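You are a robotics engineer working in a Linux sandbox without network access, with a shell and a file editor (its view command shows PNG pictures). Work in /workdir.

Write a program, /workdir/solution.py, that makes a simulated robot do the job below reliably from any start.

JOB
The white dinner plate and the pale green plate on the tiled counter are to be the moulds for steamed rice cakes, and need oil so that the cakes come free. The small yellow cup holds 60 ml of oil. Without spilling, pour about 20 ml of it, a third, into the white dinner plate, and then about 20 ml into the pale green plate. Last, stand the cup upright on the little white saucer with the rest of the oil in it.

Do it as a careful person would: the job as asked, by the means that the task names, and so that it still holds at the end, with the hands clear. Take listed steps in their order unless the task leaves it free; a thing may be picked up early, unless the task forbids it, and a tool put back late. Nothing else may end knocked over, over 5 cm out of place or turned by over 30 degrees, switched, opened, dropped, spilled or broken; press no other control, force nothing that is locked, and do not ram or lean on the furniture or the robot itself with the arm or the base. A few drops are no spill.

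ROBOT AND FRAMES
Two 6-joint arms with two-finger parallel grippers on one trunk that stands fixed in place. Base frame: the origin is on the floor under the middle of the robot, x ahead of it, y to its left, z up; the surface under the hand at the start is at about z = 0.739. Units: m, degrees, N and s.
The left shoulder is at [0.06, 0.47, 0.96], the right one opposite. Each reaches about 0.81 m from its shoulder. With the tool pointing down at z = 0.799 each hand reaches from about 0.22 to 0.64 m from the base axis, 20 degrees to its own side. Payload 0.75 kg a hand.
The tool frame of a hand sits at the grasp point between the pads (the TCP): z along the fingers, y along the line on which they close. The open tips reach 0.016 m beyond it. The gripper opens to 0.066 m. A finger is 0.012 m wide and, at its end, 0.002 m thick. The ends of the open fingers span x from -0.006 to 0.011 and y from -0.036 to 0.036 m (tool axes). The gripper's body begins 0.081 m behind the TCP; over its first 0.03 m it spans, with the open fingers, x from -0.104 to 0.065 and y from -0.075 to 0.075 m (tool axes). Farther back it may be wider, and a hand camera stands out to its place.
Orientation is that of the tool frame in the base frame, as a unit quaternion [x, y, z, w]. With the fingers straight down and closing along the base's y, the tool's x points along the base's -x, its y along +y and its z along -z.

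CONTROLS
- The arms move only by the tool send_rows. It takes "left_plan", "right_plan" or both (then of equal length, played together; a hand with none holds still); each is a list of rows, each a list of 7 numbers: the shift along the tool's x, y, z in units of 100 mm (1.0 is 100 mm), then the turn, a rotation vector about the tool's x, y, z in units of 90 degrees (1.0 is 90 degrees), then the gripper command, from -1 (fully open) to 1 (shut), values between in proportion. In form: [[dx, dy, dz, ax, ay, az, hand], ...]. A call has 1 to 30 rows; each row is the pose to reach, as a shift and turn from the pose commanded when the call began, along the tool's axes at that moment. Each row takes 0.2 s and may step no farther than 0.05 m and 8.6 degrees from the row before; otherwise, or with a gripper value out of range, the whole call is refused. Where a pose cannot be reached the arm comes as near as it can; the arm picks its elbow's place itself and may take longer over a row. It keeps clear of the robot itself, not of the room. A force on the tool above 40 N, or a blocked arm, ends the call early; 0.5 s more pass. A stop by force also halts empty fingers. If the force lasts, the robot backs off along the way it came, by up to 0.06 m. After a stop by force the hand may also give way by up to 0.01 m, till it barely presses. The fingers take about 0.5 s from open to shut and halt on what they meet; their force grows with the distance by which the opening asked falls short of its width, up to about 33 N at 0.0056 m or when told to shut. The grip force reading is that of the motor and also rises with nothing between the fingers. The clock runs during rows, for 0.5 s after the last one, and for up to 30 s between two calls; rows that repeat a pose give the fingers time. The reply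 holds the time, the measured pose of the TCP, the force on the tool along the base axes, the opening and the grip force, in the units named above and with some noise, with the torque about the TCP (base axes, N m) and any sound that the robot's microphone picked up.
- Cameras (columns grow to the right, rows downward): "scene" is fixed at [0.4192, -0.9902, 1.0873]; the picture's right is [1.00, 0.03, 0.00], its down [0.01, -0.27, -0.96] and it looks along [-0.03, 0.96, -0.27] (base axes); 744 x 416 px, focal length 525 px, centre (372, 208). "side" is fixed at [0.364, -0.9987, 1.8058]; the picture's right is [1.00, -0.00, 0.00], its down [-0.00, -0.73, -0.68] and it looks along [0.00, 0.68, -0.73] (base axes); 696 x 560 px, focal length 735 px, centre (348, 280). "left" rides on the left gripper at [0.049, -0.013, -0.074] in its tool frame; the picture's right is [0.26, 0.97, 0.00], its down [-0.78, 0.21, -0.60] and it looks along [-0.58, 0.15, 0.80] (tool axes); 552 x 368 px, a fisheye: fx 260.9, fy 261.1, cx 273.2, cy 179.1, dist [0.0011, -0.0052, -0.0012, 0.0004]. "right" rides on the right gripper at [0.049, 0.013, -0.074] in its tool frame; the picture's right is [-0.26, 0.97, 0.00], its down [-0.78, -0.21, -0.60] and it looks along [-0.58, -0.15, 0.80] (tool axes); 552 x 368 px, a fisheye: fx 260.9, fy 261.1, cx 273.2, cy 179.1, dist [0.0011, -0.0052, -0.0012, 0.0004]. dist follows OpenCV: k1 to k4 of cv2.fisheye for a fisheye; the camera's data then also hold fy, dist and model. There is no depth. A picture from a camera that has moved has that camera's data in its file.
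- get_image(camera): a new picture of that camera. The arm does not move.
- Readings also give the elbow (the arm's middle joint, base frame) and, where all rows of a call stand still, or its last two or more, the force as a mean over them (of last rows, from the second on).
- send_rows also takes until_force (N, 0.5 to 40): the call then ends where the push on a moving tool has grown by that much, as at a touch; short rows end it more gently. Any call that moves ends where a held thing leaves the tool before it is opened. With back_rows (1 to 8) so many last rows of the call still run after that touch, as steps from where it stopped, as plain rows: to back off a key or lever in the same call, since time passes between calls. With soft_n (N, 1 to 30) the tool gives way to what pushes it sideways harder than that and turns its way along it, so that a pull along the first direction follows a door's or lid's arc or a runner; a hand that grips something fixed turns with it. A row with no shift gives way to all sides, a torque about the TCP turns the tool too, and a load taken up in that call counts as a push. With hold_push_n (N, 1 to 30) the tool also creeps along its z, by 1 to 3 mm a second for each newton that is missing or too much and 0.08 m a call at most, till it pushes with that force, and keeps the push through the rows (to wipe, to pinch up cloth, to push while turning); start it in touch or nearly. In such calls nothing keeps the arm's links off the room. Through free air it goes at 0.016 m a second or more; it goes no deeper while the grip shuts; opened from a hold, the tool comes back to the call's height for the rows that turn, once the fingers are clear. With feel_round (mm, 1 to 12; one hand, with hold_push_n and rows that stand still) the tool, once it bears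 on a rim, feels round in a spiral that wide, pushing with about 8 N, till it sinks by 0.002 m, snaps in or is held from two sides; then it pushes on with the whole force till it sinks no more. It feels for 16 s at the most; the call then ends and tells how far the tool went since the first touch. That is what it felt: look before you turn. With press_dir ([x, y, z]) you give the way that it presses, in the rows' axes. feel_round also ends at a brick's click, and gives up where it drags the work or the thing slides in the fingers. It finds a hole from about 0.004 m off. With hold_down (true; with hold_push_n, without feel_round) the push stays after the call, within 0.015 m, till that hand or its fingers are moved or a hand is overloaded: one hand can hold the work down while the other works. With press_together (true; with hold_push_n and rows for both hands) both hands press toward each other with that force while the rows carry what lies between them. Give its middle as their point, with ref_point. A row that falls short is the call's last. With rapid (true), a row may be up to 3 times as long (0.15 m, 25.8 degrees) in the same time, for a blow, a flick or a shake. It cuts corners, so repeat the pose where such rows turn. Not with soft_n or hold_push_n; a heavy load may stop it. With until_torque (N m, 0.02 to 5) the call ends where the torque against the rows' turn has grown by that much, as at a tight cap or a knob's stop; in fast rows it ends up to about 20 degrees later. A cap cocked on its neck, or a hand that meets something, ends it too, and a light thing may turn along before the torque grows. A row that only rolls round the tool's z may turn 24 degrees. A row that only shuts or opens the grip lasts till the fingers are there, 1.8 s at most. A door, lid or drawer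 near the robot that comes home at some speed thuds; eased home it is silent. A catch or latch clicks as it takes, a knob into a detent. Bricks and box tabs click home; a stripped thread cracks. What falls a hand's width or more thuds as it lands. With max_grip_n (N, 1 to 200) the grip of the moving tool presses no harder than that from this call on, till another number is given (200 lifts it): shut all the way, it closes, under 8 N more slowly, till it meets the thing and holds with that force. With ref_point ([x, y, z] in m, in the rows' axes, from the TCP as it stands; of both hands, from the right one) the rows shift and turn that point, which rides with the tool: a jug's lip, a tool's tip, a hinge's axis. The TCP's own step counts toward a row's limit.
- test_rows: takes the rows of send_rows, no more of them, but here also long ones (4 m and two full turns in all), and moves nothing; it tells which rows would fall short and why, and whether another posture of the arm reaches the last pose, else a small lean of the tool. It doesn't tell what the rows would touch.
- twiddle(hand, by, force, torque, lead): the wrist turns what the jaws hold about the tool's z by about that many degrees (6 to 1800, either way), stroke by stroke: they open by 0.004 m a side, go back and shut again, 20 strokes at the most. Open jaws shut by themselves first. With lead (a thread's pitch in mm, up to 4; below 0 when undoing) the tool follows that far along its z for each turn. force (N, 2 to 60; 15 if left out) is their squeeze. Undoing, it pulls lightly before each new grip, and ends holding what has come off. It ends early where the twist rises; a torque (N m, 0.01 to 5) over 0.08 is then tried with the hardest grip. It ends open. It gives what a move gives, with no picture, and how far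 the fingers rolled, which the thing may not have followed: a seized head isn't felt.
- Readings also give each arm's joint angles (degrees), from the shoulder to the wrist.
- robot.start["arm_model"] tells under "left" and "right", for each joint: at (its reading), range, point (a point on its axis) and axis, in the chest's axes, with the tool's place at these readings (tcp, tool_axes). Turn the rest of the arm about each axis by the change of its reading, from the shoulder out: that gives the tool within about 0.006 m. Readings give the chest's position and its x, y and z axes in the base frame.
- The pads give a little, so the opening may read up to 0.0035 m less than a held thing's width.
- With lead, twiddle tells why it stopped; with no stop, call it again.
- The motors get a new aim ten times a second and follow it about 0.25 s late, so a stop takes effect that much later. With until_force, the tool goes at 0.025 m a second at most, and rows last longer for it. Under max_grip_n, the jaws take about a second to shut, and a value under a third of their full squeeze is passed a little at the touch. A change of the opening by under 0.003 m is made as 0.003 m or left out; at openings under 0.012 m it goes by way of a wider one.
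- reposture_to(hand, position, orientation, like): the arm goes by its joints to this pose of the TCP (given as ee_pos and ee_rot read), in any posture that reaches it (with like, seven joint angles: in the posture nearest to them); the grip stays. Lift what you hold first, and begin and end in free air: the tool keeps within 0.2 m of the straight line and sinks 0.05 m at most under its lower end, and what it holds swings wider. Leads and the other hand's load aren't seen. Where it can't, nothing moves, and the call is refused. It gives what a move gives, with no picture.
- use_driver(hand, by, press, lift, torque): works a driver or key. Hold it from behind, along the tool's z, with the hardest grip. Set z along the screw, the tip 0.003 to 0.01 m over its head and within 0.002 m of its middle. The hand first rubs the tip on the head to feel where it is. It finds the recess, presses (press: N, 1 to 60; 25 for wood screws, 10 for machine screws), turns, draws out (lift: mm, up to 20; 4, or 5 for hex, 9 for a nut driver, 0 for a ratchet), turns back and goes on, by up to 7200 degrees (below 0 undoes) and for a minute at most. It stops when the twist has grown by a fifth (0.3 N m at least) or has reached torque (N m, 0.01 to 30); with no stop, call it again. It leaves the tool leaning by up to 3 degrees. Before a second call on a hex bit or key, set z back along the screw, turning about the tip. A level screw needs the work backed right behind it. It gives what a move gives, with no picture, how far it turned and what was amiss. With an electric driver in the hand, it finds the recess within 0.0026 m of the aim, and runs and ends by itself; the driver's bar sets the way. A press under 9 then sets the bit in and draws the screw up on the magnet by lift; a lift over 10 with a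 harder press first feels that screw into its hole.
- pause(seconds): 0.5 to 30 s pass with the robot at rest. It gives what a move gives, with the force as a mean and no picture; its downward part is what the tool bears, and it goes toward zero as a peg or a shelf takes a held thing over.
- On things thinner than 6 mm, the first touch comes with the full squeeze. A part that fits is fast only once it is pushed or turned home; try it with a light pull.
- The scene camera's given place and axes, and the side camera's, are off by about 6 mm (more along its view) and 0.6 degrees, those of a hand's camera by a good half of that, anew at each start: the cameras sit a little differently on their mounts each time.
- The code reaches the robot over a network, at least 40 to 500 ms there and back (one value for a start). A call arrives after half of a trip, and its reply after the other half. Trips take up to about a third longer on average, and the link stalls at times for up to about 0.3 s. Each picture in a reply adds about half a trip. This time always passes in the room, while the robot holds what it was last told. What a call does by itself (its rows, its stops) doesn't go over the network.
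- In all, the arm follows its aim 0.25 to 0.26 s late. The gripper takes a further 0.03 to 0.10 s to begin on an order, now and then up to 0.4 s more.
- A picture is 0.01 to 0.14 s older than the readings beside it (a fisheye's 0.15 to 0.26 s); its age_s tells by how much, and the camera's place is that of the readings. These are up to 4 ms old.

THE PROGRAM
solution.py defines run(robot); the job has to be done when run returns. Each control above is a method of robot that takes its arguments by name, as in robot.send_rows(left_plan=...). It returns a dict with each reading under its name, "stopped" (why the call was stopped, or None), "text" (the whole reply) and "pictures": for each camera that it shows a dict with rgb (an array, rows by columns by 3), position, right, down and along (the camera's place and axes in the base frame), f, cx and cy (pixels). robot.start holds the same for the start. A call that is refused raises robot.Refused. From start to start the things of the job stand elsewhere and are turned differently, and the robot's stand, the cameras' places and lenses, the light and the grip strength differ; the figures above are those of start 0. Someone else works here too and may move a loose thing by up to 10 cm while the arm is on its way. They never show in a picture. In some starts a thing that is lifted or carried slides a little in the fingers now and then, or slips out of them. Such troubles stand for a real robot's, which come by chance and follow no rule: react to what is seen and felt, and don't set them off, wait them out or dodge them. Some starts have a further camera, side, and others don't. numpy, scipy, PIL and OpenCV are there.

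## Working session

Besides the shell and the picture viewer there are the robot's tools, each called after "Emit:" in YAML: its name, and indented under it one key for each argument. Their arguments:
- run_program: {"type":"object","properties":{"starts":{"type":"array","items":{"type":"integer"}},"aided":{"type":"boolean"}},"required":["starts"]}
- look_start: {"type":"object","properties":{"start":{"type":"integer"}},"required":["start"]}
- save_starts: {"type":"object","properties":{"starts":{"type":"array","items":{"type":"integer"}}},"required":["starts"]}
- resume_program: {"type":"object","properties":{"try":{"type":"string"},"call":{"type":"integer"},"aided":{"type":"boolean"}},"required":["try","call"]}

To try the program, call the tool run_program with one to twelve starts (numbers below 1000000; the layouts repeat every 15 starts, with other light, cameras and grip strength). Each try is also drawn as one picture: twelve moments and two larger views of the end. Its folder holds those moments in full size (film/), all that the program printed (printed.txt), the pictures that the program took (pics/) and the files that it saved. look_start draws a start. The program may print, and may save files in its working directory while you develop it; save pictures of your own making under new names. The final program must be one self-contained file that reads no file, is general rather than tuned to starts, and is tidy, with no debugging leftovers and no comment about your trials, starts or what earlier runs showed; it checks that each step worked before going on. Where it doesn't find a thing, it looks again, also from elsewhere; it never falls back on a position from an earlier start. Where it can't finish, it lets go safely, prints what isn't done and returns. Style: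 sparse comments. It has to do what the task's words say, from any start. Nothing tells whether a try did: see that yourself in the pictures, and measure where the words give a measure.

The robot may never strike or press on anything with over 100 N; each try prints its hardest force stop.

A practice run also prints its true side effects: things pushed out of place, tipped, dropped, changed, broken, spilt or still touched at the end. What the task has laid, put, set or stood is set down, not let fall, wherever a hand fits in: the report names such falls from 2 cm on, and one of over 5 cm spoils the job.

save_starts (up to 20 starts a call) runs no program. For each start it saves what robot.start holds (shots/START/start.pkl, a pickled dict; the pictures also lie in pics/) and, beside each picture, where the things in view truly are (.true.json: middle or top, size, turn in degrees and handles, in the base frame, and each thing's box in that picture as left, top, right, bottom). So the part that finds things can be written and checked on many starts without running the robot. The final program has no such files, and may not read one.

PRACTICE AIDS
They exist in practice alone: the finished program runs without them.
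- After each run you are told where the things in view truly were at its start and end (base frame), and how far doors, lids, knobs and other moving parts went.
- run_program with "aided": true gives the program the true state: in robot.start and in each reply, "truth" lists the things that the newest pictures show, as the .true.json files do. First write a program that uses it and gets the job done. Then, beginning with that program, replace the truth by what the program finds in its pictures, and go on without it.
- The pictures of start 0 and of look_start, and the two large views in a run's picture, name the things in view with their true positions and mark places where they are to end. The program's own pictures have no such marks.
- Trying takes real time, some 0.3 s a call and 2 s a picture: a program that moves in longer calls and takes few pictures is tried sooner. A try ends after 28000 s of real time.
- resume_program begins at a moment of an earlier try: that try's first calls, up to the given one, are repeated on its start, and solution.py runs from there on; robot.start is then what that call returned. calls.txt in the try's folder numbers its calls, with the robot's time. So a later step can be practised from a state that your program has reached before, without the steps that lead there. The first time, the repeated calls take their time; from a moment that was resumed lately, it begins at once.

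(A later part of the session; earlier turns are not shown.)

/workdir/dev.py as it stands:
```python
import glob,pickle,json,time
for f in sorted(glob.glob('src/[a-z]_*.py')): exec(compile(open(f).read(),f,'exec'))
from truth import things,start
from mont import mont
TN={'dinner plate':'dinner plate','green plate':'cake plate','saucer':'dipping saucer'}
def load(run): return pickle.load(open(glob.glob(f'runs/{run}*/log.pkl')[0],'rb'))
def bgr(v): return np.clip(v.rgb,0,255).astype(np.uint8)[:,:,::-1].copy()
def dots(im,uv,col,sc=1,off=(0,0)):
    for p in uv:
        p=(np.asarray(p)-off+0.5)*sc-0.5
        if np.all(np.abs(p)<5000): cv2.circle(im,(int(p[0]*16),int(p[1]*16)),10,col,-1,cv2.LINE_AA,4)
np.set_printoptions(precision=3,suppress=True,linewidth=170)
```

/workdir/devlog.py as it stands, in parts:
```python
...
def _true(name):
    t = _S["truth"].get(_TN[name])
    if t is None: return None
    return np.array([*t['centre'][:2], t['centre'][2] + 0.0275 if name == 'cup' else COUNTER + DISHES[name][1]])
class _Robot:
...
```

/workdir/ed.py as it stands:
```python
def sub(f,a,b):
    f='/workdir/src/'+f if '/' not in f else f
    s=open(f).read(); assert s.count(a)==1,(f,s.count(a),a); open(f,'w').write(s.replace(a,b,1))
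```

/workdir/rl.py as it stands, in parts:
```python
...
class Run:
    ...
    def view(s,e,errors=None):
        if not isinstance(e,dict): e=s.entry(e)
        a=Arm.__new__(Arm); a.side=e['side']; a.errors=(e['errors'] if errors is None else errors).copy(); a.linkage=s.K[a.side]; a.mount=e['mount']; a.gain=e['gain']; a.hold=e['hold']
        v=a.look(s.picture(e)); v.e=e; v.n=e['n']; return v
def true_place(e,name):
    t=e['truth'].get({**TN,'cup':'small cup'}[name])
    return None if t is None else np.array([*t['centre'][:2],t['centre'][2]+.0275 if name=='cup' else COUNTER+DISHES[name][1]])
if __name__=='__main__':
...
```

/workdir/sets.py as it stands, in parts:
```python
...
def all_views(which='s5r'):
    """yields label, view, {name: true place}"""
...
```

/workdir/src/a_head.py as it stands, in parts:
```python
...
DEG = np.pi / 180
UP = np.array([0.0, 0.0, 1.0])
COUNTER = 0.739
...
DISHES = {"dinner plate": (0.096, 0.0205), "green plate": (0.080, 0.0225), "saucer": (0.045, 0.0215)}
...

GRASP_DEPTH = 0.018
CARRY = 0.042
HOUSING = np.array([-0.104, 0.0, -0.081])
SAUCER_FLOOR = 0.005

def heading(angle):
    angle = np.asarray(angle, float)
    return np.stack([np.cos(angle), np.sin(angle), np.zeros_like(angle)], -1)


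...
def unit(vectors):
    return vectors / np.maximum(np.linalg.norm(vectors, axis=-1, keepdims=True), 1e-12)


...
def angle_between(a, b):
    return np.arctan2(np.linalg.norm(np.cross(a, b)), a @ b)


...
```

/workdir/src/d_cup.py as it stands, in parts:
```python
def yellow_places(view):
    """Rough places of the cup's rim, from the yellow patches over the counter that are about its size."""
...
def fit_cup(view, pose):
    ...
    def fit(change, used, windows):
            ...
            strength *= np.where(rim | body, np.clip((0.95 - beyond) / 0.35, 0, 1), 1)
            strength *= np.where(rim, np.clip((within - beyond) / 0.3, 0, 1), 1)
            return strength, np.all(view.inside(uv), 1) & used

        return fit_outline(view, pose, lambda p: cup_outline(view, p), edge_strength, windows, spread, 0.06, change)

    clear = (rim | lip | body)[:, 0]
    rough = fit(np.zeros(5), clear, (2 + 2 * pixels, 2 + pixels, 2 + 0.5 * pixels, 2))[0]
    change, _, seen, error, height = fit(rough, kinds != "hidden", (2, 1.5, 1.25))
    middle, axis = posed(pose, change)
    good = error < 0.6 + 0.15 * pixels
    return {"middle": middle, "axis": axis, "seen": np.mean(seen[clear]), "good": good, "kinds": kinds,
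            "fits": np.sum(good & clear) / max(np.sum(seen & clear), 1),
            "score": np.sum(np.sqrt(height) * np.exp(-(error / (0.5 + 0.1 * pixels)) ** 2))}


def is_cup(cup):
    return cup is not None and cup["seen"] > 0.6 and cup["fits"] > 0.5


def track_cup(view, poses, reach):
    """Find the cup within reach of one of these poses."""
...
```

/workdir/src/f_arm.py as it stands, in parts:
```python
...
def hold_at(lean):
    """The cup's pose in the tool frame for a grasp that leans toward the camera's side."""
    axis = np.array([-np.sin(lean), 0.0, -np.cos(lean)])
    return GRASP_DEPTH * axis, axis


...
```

View /workdir/v/m.png

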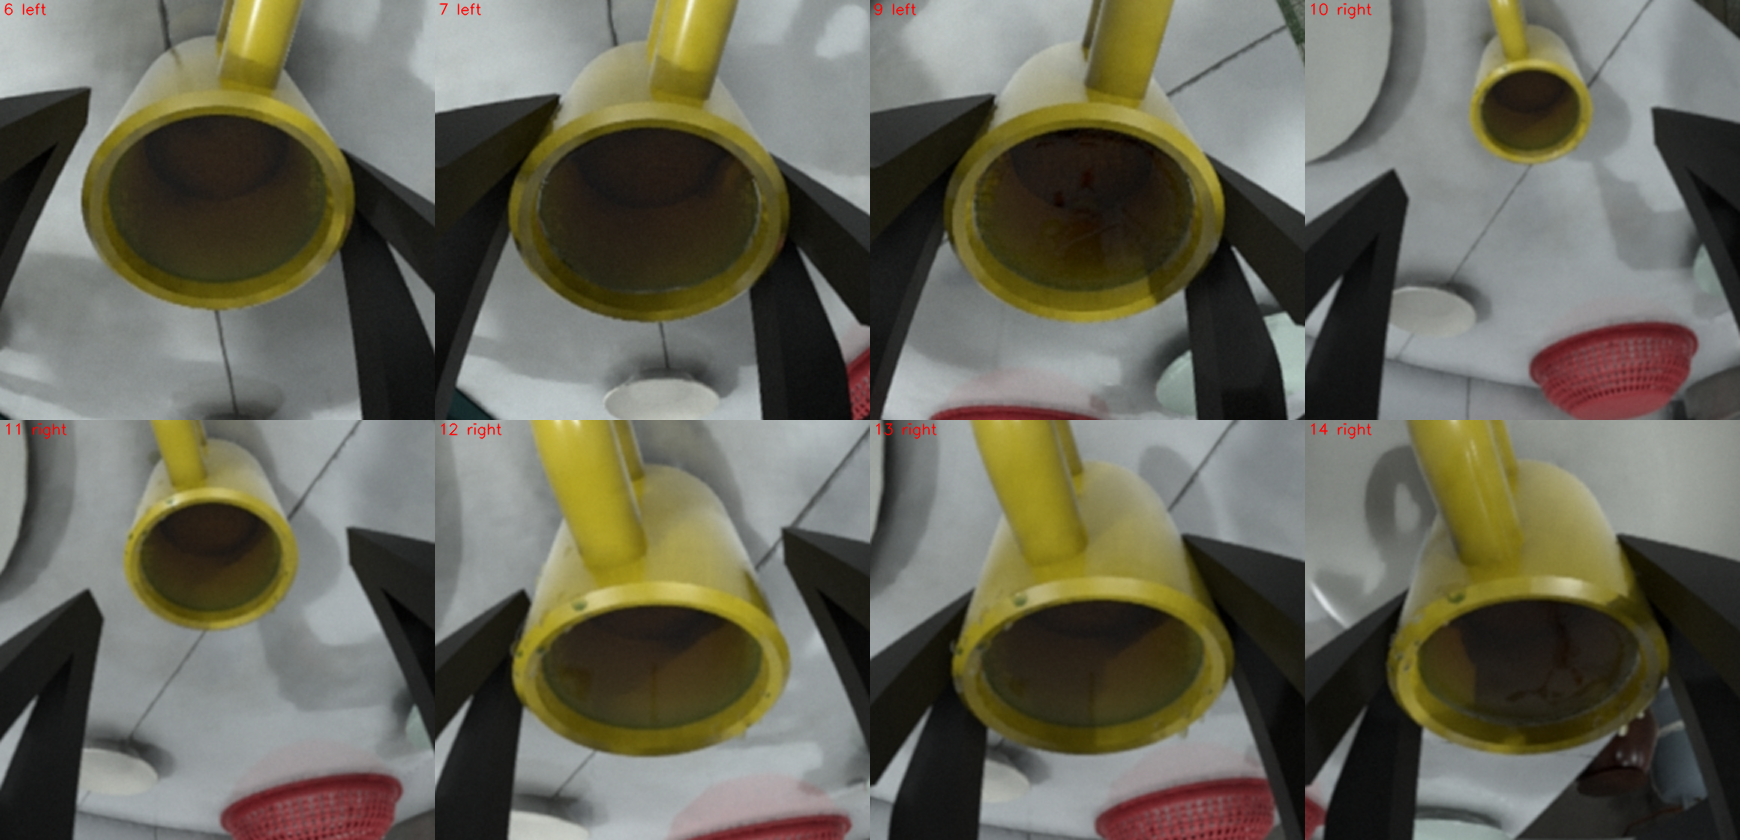

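```bash
cd /workdir && cat ed.py sets.py truth.py | head -60; cat fake.py | head -80
```

```text
def sub(f,a,b):
    f='/workdir/src/'+f if '/' not in f else f
    s=open(f).read(); assert s.count(a)==1,(f,s.count(a),a); open(f,'w').write(s.replace(a,b,1))
from rl import *
def all_views(which='s5r'):
    """yields label, view, {name: true place}"""
    def tp(th): 
        d={n:np.array([*th[m]['centre'][:2],COUNTER+DISHES[n][1]]) for n,m in TN.items() if m in th}
        d['cup']=np.array(th['small cup']['centre'])+[0,0,.0275]; return d
    if 's' in which:
        for i in range(15):
            for h in ('right','left'): yield f's{i}{h[0]}',View(start(i)['pictures'][h]),tp(things(i))
    if '5' in which:
        for st in (1,8,12):
            log=pickle.load(open(f'runs/005_start{st}/log.pkl','rb'))
            for k,e in enumerate(log):
                if e['cam']!='scene': yield f'5_{st}_{k}',View(e['pic'],View(start(st)['pictures'][e['cam']]).gain),tp(things(st))
    if 'r' in which:
        r=Run('007')
        for e in r.looks[2:40]: yield f"7_{e['n']}",r.view(e),tp(e['truth'])
import json, pickle, numpy as np
def things(i):
    th={}
    for c in ('scene','right','left','side'):
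        try:
            for t in json.load(open(f'shots/{i}/pics/000_{c}.true.json'))['things']: th[t['name']]=t
        except FileNotFoundError: pass
    return th
def start(i): return pickle.load(open(f'shots/{i}/start.pkl','rb'))
"""Kinematic dry run of the planner: perception replaced by the truth."""
import sys,io,contextlib,os
from dev import *
import dev
G=vars(dev)
class Fake:
    class Refused(Exception): pass
    def __init__(s,i,jitter=None):
        s.start=start(i); th=things(i); s.t=0; s.rows=0; s.calls=0
        s.pos={n:np.array([*th[m]['centre'][:2],0.]) for n,m in {**TN,'cup':'small cup'}.items()}
        s.handle=th['small cup']['yaw']*DEG; s.front=0.35 if i==6 else 0.30
        if jitter is not None: jitter(s)
        s.K={h:Linkage(s.start['arm_model'][h],np.array([0,0,.96])) for h in('left','right')}
        s.P={h:(np.array(s.start[h+'_ee_pos']),Rotation.from_quat(s.start[h+'_ee_rot']).as_matrix()) for h in s.K}
        s.w={h:.066 for h in s.K}; s.minbend=99; s.maxjump=0; s.viol=[]
    def reply(s):
        r={'stopped':None}
        for h,(p,R) in s.P.items():
            p=p.copy(); arm=[a for a in s.job.arms if a.side==h][0]
            if arm.hold is not None: p[2]+=max(0.794-(p+R@arm.hold[0])[2],0)
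            r.update({h+'_ee_pos':p,h+'_ee_rot':Rotation.from_matrix(R).as_quat(),h+'_grip_width':s.w[h]})
        return r
    def pause(s,seconds): s.t+=seconds; return s.reply()
    def send_rows(s,**kw):
        s.calls+=1
        for h in s.K:
            rows=kw.get(h+'_plan')
            if not rows: continue
            assert len(rows)<=30
            p0,R0=s.P[h]
            for r in rows:
                p,R=p0+R0@np.array(r[:3])/10,R0@turn(np.array(r[3:6])*np.pi/2)
                assert np.linalg.norm(p-s.P[h][0])<=.05 and np.linalg.norm(rotvec_of(R.T@s.P[h][1]))<=8.6*DEG
                q=s.K[h].joints(p,R)/DEG; s.minbend=min(s.minbend,q[4]); s.maxjump=max(s.maxjump,np.abs(q-s.K[h].joints(*s.P[h])/DEG).max())
                if q[1]<9 or q[2]<3 or q[2]>166 or abs(q[3])>174 or abs(q[5])>174 or q[4]>126: s.viol.append(np.round(q))
                s.P[h]=p,R; s.w[h]=.066 if r[6]<0 else .049
            s.t+=.5+.2*len(rows); s.rows+=len(rows)
        return s.reply()
def dry(i,jitter=None):
    R=Fake(i,jitter); out=[]
    class J(Job):
        def __init__(s,robot):
            super().__init__(robot); R.job=s; s.true_oil=60.
            G['LAG']*=0; Arm.lag=lambda s,q:np.zeros((2,6))
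        def look(s,arm,picture=None):
            class V: pass
            v=V(); v.arm=arm; v.q=arm.q; arm.aim(v); return v
        def sight_dish(s,view,name): s.chart.put(name,R.pos[name]); return s.chart.place(name)
        def sight_cup(s,view):
            if 'cup' not in s.chart.known: s.chart.put('cup',R.pos['cup']); s.handle=R.handle
            return s.chart.place('cup')
        def cup_in_hand(s,view,hold): return hold
        def gauge(s,arm): return s.true_oil
        def tip(s,arm,plate,facing,tilt):
            super().tip(arm,plate,facing,tilt); s.true_oil-=20; out.append(f'pour({arm.side[0]} f{facing/DEG:.0f} c{s.goal_costs(arm,arm.hold,PLATES[int(s.true_oil<30)]).min():.1f})')
        def close_on(s,arm,hold,place,facing):
            out.append(f'grasp({arm.side[0]} l{lean_of(hold)/DEG:.0f} o{wrap(s.handle-facing)/DEG:.0f} c{arm.effort(hold,place,facing):.1f})'); super().close_on(arm,hold,place,facing)
        def set_down(s,arm,place,facing):
            out.append(f'set({place[0]:.3f},{place[1]:.3f} c{arm.effort(arm.hold,place,facing):.1f})'); super().set_down(arm,place,facing)
    G['counter_front']=lambda v:R.front
    old=G['Job']; G['Job']=J; f=io.StringIO(); t=time.time()
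    try:
        with contextlib.redirect_stdout(f): run(R)
    finally: G['Job']=old
    return R,f"{' '.join(out)} | rows {R.rows} calls {R.calls} bend {R.minbend:.0f} jump {R.maxjump:.0f} cpu {time.time()-t:.1f} {R.viol[:1] or ''} {f.getvalue().strip()}"
if __name__=='__main__':
    for i in range(15): print(i,dry(i)[1])
```

```bash
cd /workdir && python3 - <<'E'
from ed import sub
sub('./rl.py',"    return None if t is None else np.array([*t['centre'][:2],t['centre'][2]+.0275 if name=='cup' else COUNTER+DISHES[name][1]])","    return None if t is None else np.array(t['centre'])+.0275*UP-.019*heading(t['yaw']*DEG) if name=='cup' else np.array([*t['centre'][:2],COUNTER+DISHES[name][1]])")
sub('./devlog.py',"    return np.array([*t['centre'][:2], t['centre'][2] + 0.0275 if name == 'cup' else COUNTER + DISHES[name][1]])","    return np.array(t['centre']) + .0275 * UP - .019 * heading(t['yaw'] * DEG) if name == 'cup' else np.array([*t['centre'][:2], COUNTER + DISHES[name][1]])")
sub('./sets.py',"+[0,0,.0275]; return d","+[0,0,.0275]-.019*heading(th['small cup']['yaw']*DEG); return d")
sub('./fake.py',"        if jitter is not None","        s.pos['cup']-=.019*heading(s.handle)\n        if jitter is not None")
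sub('a_head.py','GRASP_DEPTH = 0.018\n','PINCH = np.array([0.004, 0.0, 0.010])\nGRASP_DEPTH = 0.028\n')
sub('a_head.py','SAUCER_FLOOR = 0.005','SAUCER_FLOOR = 0.009')
sub('f_arm.py','return GRASP_DEPTH * axis, axis','return PINCH + GRASP_DEPTH * axis, axis')
sub('d_cup.py','change, _, seen, error, height = fit(rough','change, cover, seen, error, height = fit(rough')
sub('d_cup.py','"axis": axis, "seen"','"axis": axis, "cover": cover, "seen"')
E
cat > t36.py <<'E'
from sets import *
from multiprocessing import Pool
def views():
    for lab,v,tp in all_views('s5'): yield lab,v,tp.get('cup')
    for name in ('008_start1','008_start2','008_start6','008_start8'):
        r=Run(name)
        for l in open(r.dir+'/trace.txt'):
            w=l.split()
            if len(w)>5 and w[2]=='pic' and w[5]=='overview' and 0<int(w[3])<62:
                v=r.view(int(w[3])); t=true_place(v.e,'cup')
                if t[2]<.81: yield f'{name[-1]}_{w[3]}',v,t
rows=[]
for lab,v,t in views():
    if v.dist is None: continue
    G=yellow_places(v)[:2]
    if not G: continue
    for g in G:
        c=track_cup(v,[(g,UP)],.024); d=np.linalg.norm(t-v.position)
        if c is None: print(lab,'none'); continue
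        e=(c['middle']-t)*1e3; u=unit(t-v.position)
        rows.append((d,f"{lab:8s} d {d:.2f} guess {np.linalg.norm((g-t)[:2])*1e3:3.0f} along {e@u:5.0f} across {np.linalg.norm(np.cross(e,u)):3.0f} sd {np.sqrt(u@c['cover']@u)*1e3:4.1f} tilt {angle_between(c['axis'],UP)/DEG:2.0f} seen {c['seen']:.2f} fits {c['fits']:.2f} {'' if is_cup(c) else 'NO'}"))
rows.sort()
print(len(rows))
for d,s in rows[::2]: print(s)
E
OMP_NUM_THREADS=1 python3 t36.py
```

```text
111
5_1_13   d 0.15 guess  33 along   -12 across   7 sd 18.2 tilt  2 seen 0.21 fits 1.00 NO
5_1_11   d 0.20 guess  20 along    -8 across  11 sd  3.4 tilt  4 seen 1.00 fits 0.74 
5_12_25  d 0.20 guess  16 along     3 across   3 sd  3.6 tilt  2 seen 1.00 fits 0.87 
5_12_24  d 0.21 guess  10 along     2 across   5 sd  4.2 tilt  2 seen 1.00 fits 0.85 
5_1_25   d 0.22 guess  11 along    -3 across   6 sd  4.7 tilt  1 seen 1.00 fits 0.72 
5_12_26  d 0.23 guess   7 along     3 across   6 sd  4.8 tilt  2 seen 1.00 fits 0.87 
5_1_9    d 0.24 guess  31 along    -7 across  16 sd  5.4 tilt  3 seen 1.00 fits 0.73 
5_12_23  d 0.24 guess  13 along     3 across   4 sd  5.3 tilt  3 seen 1.00 fits 0.81 
5_1_23   d 0.25 guess  14 along    -4 across   8 sd  5.8 tilt  1 seen 1.00 fits 0.79 
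5_12_20  d 0.26 guess  11 along     3 across  10 sd  7.6 tilt  3 seen 0.85 fits 0.84 
s1r      d 0.27 guess  35 along   -10 across  24 sd  9.4 tilt  4 seen 0.63 fits 0.79 
5_12_22  d 0.27 guess  31 along    18 across  18 sd 10.0 tilt  4 seen 1.00 fits 0.63 
s10r     d 0.28 guess  10 along     9 across  23 sd 10.2 tilt  3 seen 1.00 fits 0.60 
5_12_19  d 0.28 guess  25 along    19 across  20 sd  8.9 tilt  5 seen 1.00 fits 0.61 
5_1_6    d 0.29 guess  23 along    38 across  24 sd 22.7 tilt  3 seen 0.35 fits 0.97 NO
5_12_18  d 0.30 guess  21 along     8 across  17 sd  9.1 tilt  3 seen 1.00 fits 0.63 
5_8_8    d 0.31 guess   6 along    -1 across   4 sd  8.1 tilt  2 seen 1.00 fits 0.66 
5_8_6    d 0.31 guess  15 along    12 across   5 sd  9.5 tilt  0 seen 1.00 fits 0.71 
5_8_18   d 0.31 guess  21 along    13 across   4 sd 12.6 tilt  4 seen 1.00 fits 0.59 
s2r      d 0.31 guess  11 along    -3 across   4 sd  8.6 tilt  2 seen 1.00 fits 0.80 
5_1_3    d 0.32 guess  46 along     2 across  23 sd 10.1 tilt  3 seen 1.00 fits 0.54 
5_8_0    d 0.32 guess  34 along    -4 across   3 sd 10.1 tilt  1 seen 1.00 fits 0.80 
5_12_14  d 0.33 guess  24 along     4 across   6 sd 11.1 tilt  1 seen 1.00 fits 0.57 
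5_1_0    d 0.33 guess  52 along    -9 across  31 sd 10.3 tilt  5 seen 1.00 fits 0.67 
s8l      d 0.33 guess   8 along    18 across   9 sd 14.2 tilt  5 seen 1.00 fits 0.58 
s12l     d 0.33 guess  19 along     4 across   9 sd 10.2 tilt  1 seen 1.00 fits 0.71 
5_1_14   d 0.34 guess  15 along     6 across  10 sd 11.3 tilt  1 seen 1.00 fits 0.74 
s1l      d 0.35 guess  17 along    13 across  10 sd 12.2 tilt  3 seen 1.00 fits 0.70 
s8r      d 0.36 guess  11 along    -1 across   3 sd 11.2 tilt  1 seen 1.00 fits 0.70 
5_12_8   d 0.36 guess  19 along    -2 across   8 sd 10.9 tilt  2 seen 1.00 fits 0.62 
5_12_6   d 0.36 guess  18 along    -3 across  10 sd 11.5 tilt  3 seen 1.00 fits 0.65 
5_8_14   d 0.36 guess  21 along     5 across   5 sd 13.3 tilt  3 seen 1.00 fits 0.61 
5_12_2   d 0.37 guess  46 along     0 across  14 sd 14.8 tilt  3 seen 1.00 fits 0.44 NO
s14r     d 0.38 guess  17 along     2 across   8 sd 14.0 tilt  2 seen 1.00 fits 0.55 
5_12_3   d 0.39 guess  19 along     2 across  10 sd 12.6 tilt  4 seen 1.00 fits 0.82 
s10l     d 0.39 guess  13 along    20 across  12 sd 15.3 tilt  4 seen 1.00 fits 0.71 
s7r      d 0.39 guess  34 along     8 across  20 sd 15.5 tilt  2 seen 1.00 fits 0.60 
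s3r      d 0.40 guess  14 along     1 across  11 sd 14.0 tilt  2 seen 1.00 fits 0.73 
s5r      d 0.41 guess   7 along    23 across  10 sd 17.6 tilt  0 seen 1.00 fits 0.54 
8_1      d 0.46 guess  25 along     7 across  14 sd 17.8 tilt  2 seen 1.00 fits 0.69 
6_2      d 0.47 guess   2 along    13 across   4 sd 19.5 tilt  1 seen 1.00 fits 0.64 
8_46     d 0.48 guess  12 along     9 across   3 sd 18.4 tilt  1 seen 1.00 fits 0.66 
8_44     d 0.49 guess  10 along     7 across   2 sd 18.3 tilt  1 seen 1.00 fits 0.57 
8_58     d 0.49 guess  11 along     8 across   3 sd 18.5 tilt  1 seen 1.00 fits 0.61 
8_30     d 0.49 guess  10 along     9 across   3 sd 18.3 tilt  1 seen 1.00 fits 0.62 
8_40     d 0.49 guess  11 along     5 across   5 sd 18.2 tilt  1 seen 1.00 fits 0.57 
8_42     d 0.49 guess  10 along     7 across   2 sd 18.8 tilt  1 seen 1.00 fits 0.61 
8_38     d 0.49 guess  10 along    14 across   3 sd 18.7 tilt  2 seen 1.00 fits 0.50 NO
8_50     d 0.49 guess  11 along     9 across   3 sd 18.8 tilt  0 seen 1.00 fits 0.62 
5_8_11   d 0.51 guess  53 along    19 across  15 sd 20.2 tilt  0 seen 1.00 fits 0.77 
6_33     d 0.53 guess  14 along    17 across   8 sd 20.9 tilt  3 seen 1.00 fits 0.60 
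5_12_11  d 0.54 guess 101 along    63 across  27 sd 26.6 tilt  1 seen 1.00 fits 0.62 
2_47     d 0.55 guess   9 along    36 across   7 sd 22.2 tilt  5 seen 1.00 fits 0.70 
8_2      d 0.56 guess  34 along    26 across   9 sd 22.1 tilt  7 seen 1.00 fits 0.65 
5_12_12  d 0.58 guess 113 along    73 across  27 sd 28.5 tilt  9 seen 1.00 fits 0.55 
6_58     d 0.67 guess  30 along    40 across   5 sd 24.8 tilt  5 seen 1.00 fits 0.77 
```

```bash
cd /workdir && wc -l src/*.py && cat src/a_head.py src/i_job.py
```

```text
   74 src/a_head.py
  145 src/b_view.py
   82 src/c_dish.py
  153 src/d_cup.py
   43 src/e_kin.py
  211 src/f_arm.py
  112 src/g_chart.py
   24 src/h_oil.py
  440 src/i_job.py
 1284 total
"""Pour a third of the oil into each of two plates and stand the cup on the saucer."""
import cv2
import numpy as np
from scipy import ndimage
from scipy.signal import fftconvolve
from scipy.spatial.transform import Rotation

DEG = np.pi / 180
UP = np.array([0.0, 0.0, 1.0])
COUNTER = 0.739

# Rim radius and rim height of the dishes.
DISHES = {"dinner plate": (0.096, 0.0205), "green plate": (0.080, 0.0225), "saucer": (0.045, 0.0215)}
PLATES = ("dinner plate", "green plate")

# The cup's frame sits in the middle of its rim, z up. Profiles are (radius, z).
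CUP_HEIGHT = 0.055
RIM = np.array([[25.5, -1.5], [23.4, 0.0], [21.4, -1.25]]) / 1000
FOOT = np.array([[24.0, 4.0], [23.0, 1.2], [20.5, 0.0]]) / 1000
TAPER = 0.03
FLOOR = 0.050
BEAD = 0.0017
HANDLE = np.array([[30, -11], [36, -11], [42, -11], [48, -12], [53, -15], [57, -20], [58.5, -26],
                   [57, -32], [53, -37], [48, -40], [42, -41], [36, -41], [30, -41]]) / 1000

PINCH = np.array([0.004, 0.0, 0.010])
GRASP_DEPTH = 0.028
CARRY = 0.042
HOUSING = np.array([-0.104, 0.0, -0.081])
SAUCER_FLOOR = 0.009


def heading(angle):
    angle = np.asarray(angle, float)
    return np.stack([np.cos(angle), np.sin(angle), np.zeros_like(angle)], -1)


def bearing(vector):
    return np.arctan2(vector[1], vector[0])


def wrap(angle):
    return (angle + np.pi) % (2 * np.pi) - np.pi


def unit(vectors):
    return vectors / np.maximum(np.linalg.norm(vectors, axis=-1, keepdims=True), 1e-12)


def turn(rotvec):
    return cv2.Rodrigues(np.asarray(rotvec, float))[0]


def rotvec_of(matrix):
    return Rotation.from_matrix(matrix).as_rotvec()


def swing(start, end):
    """The least rotation that takes one unit vector to another."""
    axis = np.cross(start, end)
    return turn(unit(axis) * np.arctan2(np.linalg.norm(axis), start @ end))


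def angle_between(a, b):
    return np.arctan2(np.linalg.norm(np.cross(a, b)), a @ b)


def twist(start, end, axis):
    return np.arctan2(np.sum(np.cross(start, end) * axis, -1), np.sum(start * end, -1))


def flat(vector):
    return np.array([vector[0], vector[1], 0.0])



FACINGS = np.arange(-180, 180, 10) * DEG
LEANS = np.array([-25, -18, -12, -6, 0, 4, 8, 12, 16, 20, 24, 28, 32, 36, 40, 45]) * DEG
OFFSETS = np.concatenate([np.arange(-40, 41, 10), np.arange(140, 221, 10)]) * DEG
# Places of the right hand from which to look: position, bearing of the view, lean. The first is its rest.
LOOKOUTS = [((0.38, -0.37, 1.04), 80, -10), ((0.34, -0.22, 1.00), 55, -10), ((0.33, -0.12, 1.00), 0, 0),
            ((0.44, -0.05, 1.00), 85, -10), ((0.32, -0.22, 0.98), -15, 5)]


def lean_of(hold):
    return np.arctan2(-hold[1][0], -hold[1][2])


def grasp_cost(lean, offsets, goal):
    """How ill a grasp suits its use; offsets are those of the handle from the tool's x."""
    behind = np.cos(offsets) < 0
    askew = np.abs(wrap(offsets + np.pi * behind))
    if goal in PLATES:
        barred = behind | (askew > 52 * DEG) | (not -14 * DEG < lean < 16 * DEG)
        return np.where(barred, np.inf, 0.3 * (askew / (40 * DEG)) ** 2 + 0.3 * ((lean - 3 * DEG) / (10 * DEG)) ** 2)
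    under_hand = (behind == (lean < 0)) & (abs(lean) > 14 * DEG)
    return np.where(under_hand, 0.6, 0.25) * (askew / (40 * DEG)) ** 4 + 0.5 * (lean / (30 * DEG)) ** 2


class Job:
    def __init__(self, robot):
        self.robot = robot
        self.chart = Chart()
        self.arms = [Arm(robot, side, self.chart.errors(side)) for side in ("right", "left")]
        self.unchecked_mounts = set(self.arms)
        self.overviews = []
        self.handle = None
        self.oil = self.share = None
        self.poured = dict.fromkeys(PLATES, 0.0)
        self.tilt_error = dict.fromkeys(self.arms, 0.0)

    def holder(self):
        return next((arm for arm in self.arms if arm.hold is not None), None)

    def look(self, arm, picture=None):
        view = arm.look(picture)
        self.chart.drift(arm.side)
        if arm in self.unchecked_mounts and arm.grip < 0 and self.chart.enter_fingertips(view):
            self.unchecked_mounts.remove(arm)
        return view

    def sight_dish(self, view, name):
        """Find a dish, near its last place if it has one; gives the middle of its rim."""
        known, place = name in self.chart.known, self.chart.place(name)
        regions = [(place, (0.025, 0.025), 2), (place, (0.14, 0.14), 2)] if known else [((0.5, 0), (0.22, 0.44), 4)]
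        fits = [fit_dish(view, name, middle) for region in regions for middle in dish_candidates(view, name, *region)]
        for dish in sorted(fits, key=lambda dish: -dish["seen"] * dish["fits"] ** 4):
            if is_dish(dish, known and np.linalg.norm(dish["middle"] - place) < 0.035):
                middle = self.chart.enter_point(view, name, dish["middle"], dish["cover"])
                if middle is not None:
                    return middle
        return None

    def sight_cup(self, view):
        """Find the cup where it stands, and its handle; gives the middle of its rim."""
        guesses = yellow_places(view)[:2]
        if "cup" in self.chart.known and np.linalg.norm(self.chart.place("cup") - view.position) < 0.25:
            guesses.insert(0, self.chart.place("cup"))
        for guess in guesses:
            cup = track_cup(view, (guess, UP), 0.024)
            if not is_cup(cup) or angle_between(cup["axis"], UP) > 15 * DEG:
                continue
            votes, outward = handle_votes(view, cup)
            ray, axis = cup["middle"] - view.position, cup["axis"] @ view.axes
            middle, distance = ray @ view.axes, np.linalg.norm(ray)
            if self.chart.enter_point(view, "cup", cup["middle"], (0.6 * distance ** 2) ** 2 * np.outer(ray, ray)) is None:
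                continue
            if distance < 0.25 and self.chart.heights["cup"] < COUNTER + CUP_HEIGHT + 0.001:
                self.chart.enter_up(view, view.axes @ axis, 2 * DEG)
            if self.handle is not None:
                votes = votes + np.maximum(outward @ heading(self.handle), 0) ** 30
            if votes.max() > 2 or distance < 0.25:
                self.handle = bearing(outward[votes.argmax()])
            return view.position + view.axes @ middle
        return None

    def glimpse_cup(self, view):
        """Place the cup by its colour alone; tells whether it shows."""
        places = yellow_places(view)
        if places and ("cup" not in self.chart.known or np.linalg.norm(places[0] - self.chart.place("cup")) > 0.04):
            self.chart.put("cup", places[0])
        return bool(places)

    def overview(self, arm, names, picture=None):
        """Take a picture and give those of the things that it shows."""
        view = self.look(arm, picture)
        self.overviews.append(view)
        found = {name for name in DISHES if name in names and self.sight_dish(view, name) is not None}
        if "cup" in names and (self.sight_cup(view) is not None or self.glimpse_cup(view)):
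            found.add("cup")
        return found

    def go_to_lookout(self, arm, number):
        position, towards, lean = LOOKOUTS[number]
        mirror = 1 if arm.side == "right" else -1
        place = np.array(position) * (1, mirror, 1)
        if number or not arm.parked:
            arm.move(stance(hold_at(lean * DEG), place, mirror * towards * DEG + np.pi))
        arm.parked = number == 0

    def park(self, arm):
        if arm.hold is None:
            self.go_to_lookout(arm, 0)

    def make_room(self, arm):
        self.park(self.arms[arm is self.arms[0]])

    def search(self, names):
        """Look from one place after another, with the free hands, till these things are seen."""
        missing = set(names)
        free = [arm for arm in self.arms if arm.hold is None]
        if self.holder():
            self.stand_aside(self.holder())
        for number in range(len(LOOKOUTS)):
            for arm in free:
                self.make_room(arm)
                self.go_to_lookout(arm, number)
                missing -= self.overview(arm, missing)
                if not missing:
                    return
            self.chart.known -= missing
        raise Unfinished(f"the {' and the '.join(sorted(missing))} could not be found")

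    def stand_aside(self, arm):
        """Carry the cup to the arm's own side of the counter."""
        place = arm.linkage.shoulder * (1, 0.85, 0) + (0.35, 0, COUNTER + CUP_HEIGHT + 1.5 * CARRY)
        strain = arm.strain(*stance(arm.hold, place, FACINGS)) - 0.1 * np.cos(FACINGS - arm.facing())
        arm.move(stance(arm.hold, place, FACINGS[strain.argmin()]))

    def survey(self):
        for arm in self.arms:
            self.overview(arm, THINGS, self.robot.start["pictures"].get(arm.side))
        for arm in self.arms:
            self.park(arm)
        for arm in self.arms:
            self.overview(arm, THINGS)
        if len(self.chart.known) < len(THINGS):
            self.search(set(THINGS) - self.chart.known)

    def spots(self):
        """Places on the bare counter where the cup may stand, and how near each is to trouble."""
        for view in self.overviews:
            view.arm.aim(view)
        front = counter_front(self.overviews[:6])
        x, y = np.meshgrid(np.arange(0.3, 0.505, 0.015), np.arange(-0.18, 0.185, 0.015))
        places = np.column_stack([x.ravel(), y.ravel(), np.full(x.size, COUNTER + CUP_HEIGHT)])
        room = np.minimum(self.clearance(places) - 0.045, places[:, 0] - front - 0.045)
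        return places[room > 0], 2 * np.clip(1 - room[room > 0] / 0.035, 0, 1) ** 2

    def clearance(self, points):
        return np.min([np.linalg.norm((points - self.chart.place(name))[..., :2], axis=-1) - radius
                       for name, (radius, _) in DISHES.items()], 0)

    def seat(self):
        """Where the rim of the cup will be on the saucer."""
        return flat(self.chart.place("saucer")) + (COUNTER + SAUCER_FLOOR + CUP_HEIGHT) * UP

    def goal_costs(self, arm, hold, goal):
        """For each facing, the cost of using this hold at a dish."""
        if goal == "saucer":
            return arm.effort(hold, self.seat(), FACINGS)
        plate = self.chart.place(goal)
        strain = np.max([arm.strain(*pouring(hold, plate, FACINGS, tilt * DEG)) for tilt in range(0, 70, 8)], 0)
        # The hand comes down low beside the plate; the front and middle of the counter have room for it.
        hand = plate - 0.15 * heading(FACINGS)
        return strain + np.sum(np.clip((np.abs(hand[:, :2]) - (0.41, abs(plate[1]))) / (0.06, 0.12), 0, None) ** 2, 1)

    def grasp_costs(self, arm, places, handles, goal, onward):
        """Costs by lean, place and offset of taking the cup there; onward(hold) is the cost of what follows."""
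        costs = np.full((len(LEANS), len(places), len(OFFSETS)), np.inf)
        for row, lean in zip(costs, LEANS):
            cost = grasp_cost(lean, OFFSETS, goal)
            if np.isfinite(cost.min()):
                cost = cost + onward(hold_at(lean))
            if np.isfinite(cost.min()):
                row[:] = cost + arm.effort(hold_at(lean), places[:, None], handles[:, None] - OFFSETS)
        return costs

    def direct_costs(self, arm, places, handles, goal):
        return self.grasp_costs(arm, places, handles, goal, lambda hold: self.goal_costs(arm, hold, goal).min())

    def gap(self, places):
        """How far places are from the farther shoulder."""
        return np.max([np.linalg.norm((places - arm.linkage.shoulder)[:, :2], axis=1) for arm in self.arms], 0)

    def plan_grasp(self, goal):
        """The arm, hold and facing for the cup: one that serves the goal, or else one to bring it nearer."""
        place = self.chart.place("cup")[None]
        handle = np.array([np.pi if self.handle is None else self.handle])
        spots, risk = self.spots()
        between = spots[np.argsort(self.gap(spots) + 0.02 * risk)[:12], None]
        costs = np.array([[self.direct_costs(arm, place, handle, goal),
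                           2.5 + self.grasp_costs(arm, place, handle, None,
                                                  lambda hold: arm.effort(hold, between, FACINGS).min(initial=np.inf))]
                          for arm in self.arms])
        if not np.isfinite(costs.min()):
            raise Unfinished("the cup is out of reach")
        number, _, lean, _, offset = np.unravel_index(costs.argmin(), costs.shape)
        return self.arms[number], hold_at(LEANS[lean]), handle[0] - OFFSETS[offset]

    def plan_spot(self, arm, goal):
        """Where and how to set the cup down so that a hand can take it again for the goal."""
        spots, risk = self.spots()
        handles = FACINGS + arm.offset
        crowded = self.clearance(spots[:, None] + 0.058 * heading(handles)) < 0.02
        costs = np.where(crowded, np.inf, arm.effort(arm.hold, spots[:, None], FACINGS) + risk[:, None])
        costs += 0.05 * (1 - np.cos(FACINGS - arm.facing()))
        spot, facing = np.nonzero(np.isfinite(costs))
        if len(spot) == 0:
            raise Unfinished("there is no room on the counter for the cup")
        onward = 10 + 50 * self.gap(spots[spot])
        for taker in self.arms if goal else ():
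            onward = np.minimum(onward, self.direct_costs(taker, spots[spot], handles[facing], goal).min((0, 2)))
        best = np.argmin(costs[spot, facing] + onward)
        return spots[spot[best]], FACINGS[facing[best]]

    def take(self, goal):
        """Get the cup into a hand that can bring it to this dish, by way of the counter where need be."""
        for _ in range(8):
            if not any(np.isfinite(self.goal_costs(arm, hold_at(lean), goal).min() + grasp_cost(lean, 0.0, goal))
                       for arm in self.arms for lean in LEANS):
                raise Unfinished(f"the {goal} is out of reach")
            arm = self.holder()
            if arm is None:
                self.pick_up(goal)
            elif np.isfinite(self.goal_costs(arm, arm.hold, goal).min() + grasp_cost(lean_of(arm.hold), arm.offset, goal)):
                return arm
            else:
                self.put_aside(arm, goal)
        raise Unfinished(f"no hand could take the cup for the {goal}")

    def pick_up(self, goal):
        for _ in range(6):
            arm, hold, facing = self.plan_grasp(goal)
            place = planned = self.chart.place("cup")
            offset = None if self.handle is None else self.handle - facing
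            self.make_room(arm)
            for height in (0.10, 0.05):
                arm.move(backed_off(stance(hold, place + 0.3 * (height - 0.05) * heading(facing), facing), height))
                view = self.look(arm)
                place = self.sight_cup(view)
                if (place is None or offset is None or np.linalg.norm(place - planned) > 0.03
                        or abs(wrap(self.handle - facing - offset)) > 11 * DEG
                        or not np.isfinite(arm.effort(hold, place, facing))):
                    break
            else:
                return self.close_on(arm, hold, place, facing)
            if height < 0.10:
                arm.move(backed_off(arm.pose(), 0.05))
            if place is None and not (self.glimpse_cup(view) and np.linalg.norm(self.chart.place("cup") - planned) > 0.04):
                self.search(["cup"])
        raise Upset("the cup would not stay in sight")

    def close_on(self, arm, hold, place, facing):
        arm.settle(stance(hold, place, facing), 0.0025, 0.06)
        position, axes = arm.pose()
        seen = self.cup_in_hand(self.look(arm), ((place - position) @ axes, UP @ axes))
        if seen is not None and np.any(np.abs(seen[0] - hold[0]) > (0.006, 0.007, 0.009)):
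            raise Upset("the cup is not between the fingers")
        arm.set_grip(1, max_grip_n=3)
        arm.set_grip(1, max_grip_n=30)
        if not 0.044 < arm.width < 0.054:
            raise Upset("the fingers missed the cup")
        middle = (place - position) @ axes if seen is None else seen[0]
        arm.hold, arm.offset = (middle * (1, 0, 1), UP @ arm.pose()[1]), wrap(self.handle - facing)
        arm.settle(stance(arm.hold, place + CARRY * UP, facing), 0.007, 0.07)
        self.watch(arm)

    def cup_in_hand(self, view, hold):
        """The cup's pose in the tool frame, sought near a guess."""
        position, axes = view.tool
        cup = track_cup(view, (position + axes @ hold[0], axes @ hold[1]), 0.012)
        return ((cup["middle"] - position) @ axes, cup["axis"] @ axes) if is_cup(cup) else None

    def watch(self, arm):
        """Take a picture, and see how the cup now sits in the fingers."""
        view = self.look(arm)
        seen = self.cup_in_hand(view, arm.hold)
        if seen is not None:
            slid = np.linalg.norm(seen[0] - arm.hold[0]) > 0.003 or angle_between(seen[1], arm.hold[1]) > 4 * DEG
            share = 1.0 if slid else 0.4
            arm.hold = tuple(old + share * (new - old) for old, new in zip(arm.hold, seen))
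            arm.hold = arm.hold[0], unit(arm.hold[1])
            arm.aim(view)
        return view

    def put_aside(self, arm, goal):
        self.make_room(arm)
        self.overview(self.arms[arm is self.arms[0]], DISHES)
        for _ in range(3):
            place, facing = self.plan_spot(arm, goal)
            arm.move(stance(arm.hold, place + CARRY * UP, facing))
            view = self.watch(arm)
            for name in DISHES:
                self.sight_dish(view, name)
            if self.clearance(place) > 0.036:
                return self.set_down(arm, place, facing)
        raise Upset("the dishes leave no room for the cup")

    def set_down(self, arm, place, facing):
        """Lower the cup till it bears, let go and draw back."""
        arm.settle(stance(arm.hold, place + 0.008 * UP, facing), 0.003, 0.05)
        for depth in np.arange(0.006, 0.03, 0.005):
            goal = stance(arm.hold, place - depth * UP, facing)
            arm.move(goal, 0.02, learn=False)
            if arm.pose()[0][2] - goal[0][2] > 0.0045:
                break
        else:
            raise Upset("the cup met nothing to stand on")
        arm.relax()
        position, axes = arm.pose()
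        self.chart.put("cup", position + axes @ arm.hold[0])
        self.chart.heights["cup"] = place[2]
        self.handle = facing + arm.offset
        self.let_go(arm)

    def let_go(self, arm):
        arm.hold = None
        arm.set_grip(-1)
        position, axes = arm.pose()
        if position[2] < COUNTER + 0.12:
            arm.move(backed_off((position, axes), 0.085), 0.1)

    def gauge(self, arm):
        """The oil in the held cup, in millilitres, or None."""
        readings = []
        for _ in range(4):
            view = self.watch(arm)
            position, axes = view.tool
            level = oil_level(view, {"middle": position + axes @ arm.hold[0], "axis": axes @ arm.hold[1]})
            if level is not None:
                self.chart.enter_up(view, level["up"], 2 * DEG)
                readings.append(oil_under(level["depth"]))
            if len(readings) > 1 and abs(readings[-1] - readings[-2]) < 1.5:
                return np.mean(readings[-2:])
        return np.median(readings) if readings else None

    def come_over(self, dish):
        """Bring the cup over a dish that is seen to be there; gives the arm, its facing and the dish's middle."""
        stayed = False
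        for _ in range(4):
            arm = self.take(dish)
            self.make_room(arm)
            costs = self.goal_costs(arm, arm.hold, dish) + 0.05 * (1 - np.cos(FACINGS - arm.facing()))
            facing, planned = FACINGS[costs.argmin()], self.chart.place(dish)
            arm.move(pouring(arm.hold, planned, facing, 0.0) if dish in PLATES
                     else stance(arm.hold, self.seat() + CARRY * UP, facing))
            middle = self.sight_dish(self.watch(arm), dish)
            if middle is None and stayed:
                return arm, facing, planned
            if middle is None:
                self.search([dish])
                stayed = np.linalg.norm(self.chart.place(dish) - planned) < 0.015
            elif np.linalg.norm(flat(middle - planned)) < 0.02:
                return arm, facing, middle
        raise Unfinished(f"the {dish} would not stay in sight")

    def tip(self, arm, plate, facing, tilt):
        """Tip the cup over a plate, let the oil run, and set it upright again."""
        onset = min(tilt_leaving(self.oil) - 3 * DEG, tilt - 3 * DEG)
        times = np.cumsum([0, onset / (20 * DEG), (tilt - onset) / (10 * DEG)])
        tilts = np.interp(ramp(times[-1], 0.5) * times[-1], times, (0, onset, tilt))
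        arm.follow([pouring(arm.hold, plate, facing, angle) for angle in tilts])
        arm.wait(3.0)
        arm.follow([pouring(arm.hold, plate, facing, tilt * (1 - share)) for share in ramp(tilt / (28 * DEG), 0.5)])
        arm.wait(1.0)

    def pour(self, plate):
        for _ in range(5):
            arm, facing, _ = self.come_over(plate)
            if self.oil is None:
                self.oil = self.gauge(arm) or 60.0
                self.share = (20 + self.oil / 3) / 2
            owed = self.share - self.poured[plate]
            aim = self.oil - owed + (0.3 if self.poured[plate] else 2.0)
            self.tip(arm, self.chart.place(plate), facing, tilt_leaving(aim) + self.tilt_error[arm])
            left = self.gauge(arm) or aim
            self.tilt_error[arm] += np.clip(tilt_leaving(aim) - tilt_leaving(left), -6 * DEG, 6 * DEG)
            self.poured[plate] += self.oil - left
            self.oil = left
            if self.poured[plate] > self.share - 1.8:
                return
        raise Unfinished(f"too little oil ran into the {plate}")

    def stand_on_saucer(self):
        arm, facing, middle = self.come_over("saucer")
        self.set_down(arm, flat(middle) + self.seat()[2] * UP, facing)
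        place = self.sight_cup(self.look(arm))
        if place is None or np.linalg.norm(flat(place - middle)) > 0.015:
            raise Upset("the cup does not stand on the saucer")

    def regain(self):
        """After a mishap, bring the hands to where a step can begin."""
        for arm in self.arms:
            if arm.hold is not None:
                position, axes = arm.pose()
                place = position + axes @ arm.hold[0]
                arm.move(stance(arm.hold, flat(place) + max(place[2], COUNTER + CUP_HEIGHT + CARRY) * UP, arm.facing()))
            elif not arm.parked:
                self.let_go(arm)

    def persist(self, step, *arguments):
        for attempt in range(5):
            try:
                if attempt:
                    self.regain()
                return step(*arguments)
            except Upset as upset:
                trouble = upset
        raise Unfinished(str(trouble))

    def withdraw(self):
        """Leave the cup standing and take both hands away."""
        if self.holder():
            self.regain()
            self.put_aside(self.holder(), None)
        for arm in self.arms:
            self.park(arm)


def run(robot):
    job = Job(robot)
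    steps = [("finding the things", job.survey), ("oil in the dinner plate", job.pour, "dinner plate"),
             ("oil in the green plate", job.pour, "green plate"), ("the cup on the saucer", job.stand_on_saucer)]
    try:
        while steps:
            job.persist(*steps[0][1:])
            steps.pop(0)
    except (Unfinished, robot.Refused) as trouble:
        print(f"Not done: {', '.join(step[0] for step in steps)}. Reason: {trouble}.")
    try:
        job.persist(job.withdraw)
    except (Unfinished, robot.Refused) as trouble:
        print(f"The hands could not be taken clear: {trouble}.")
```

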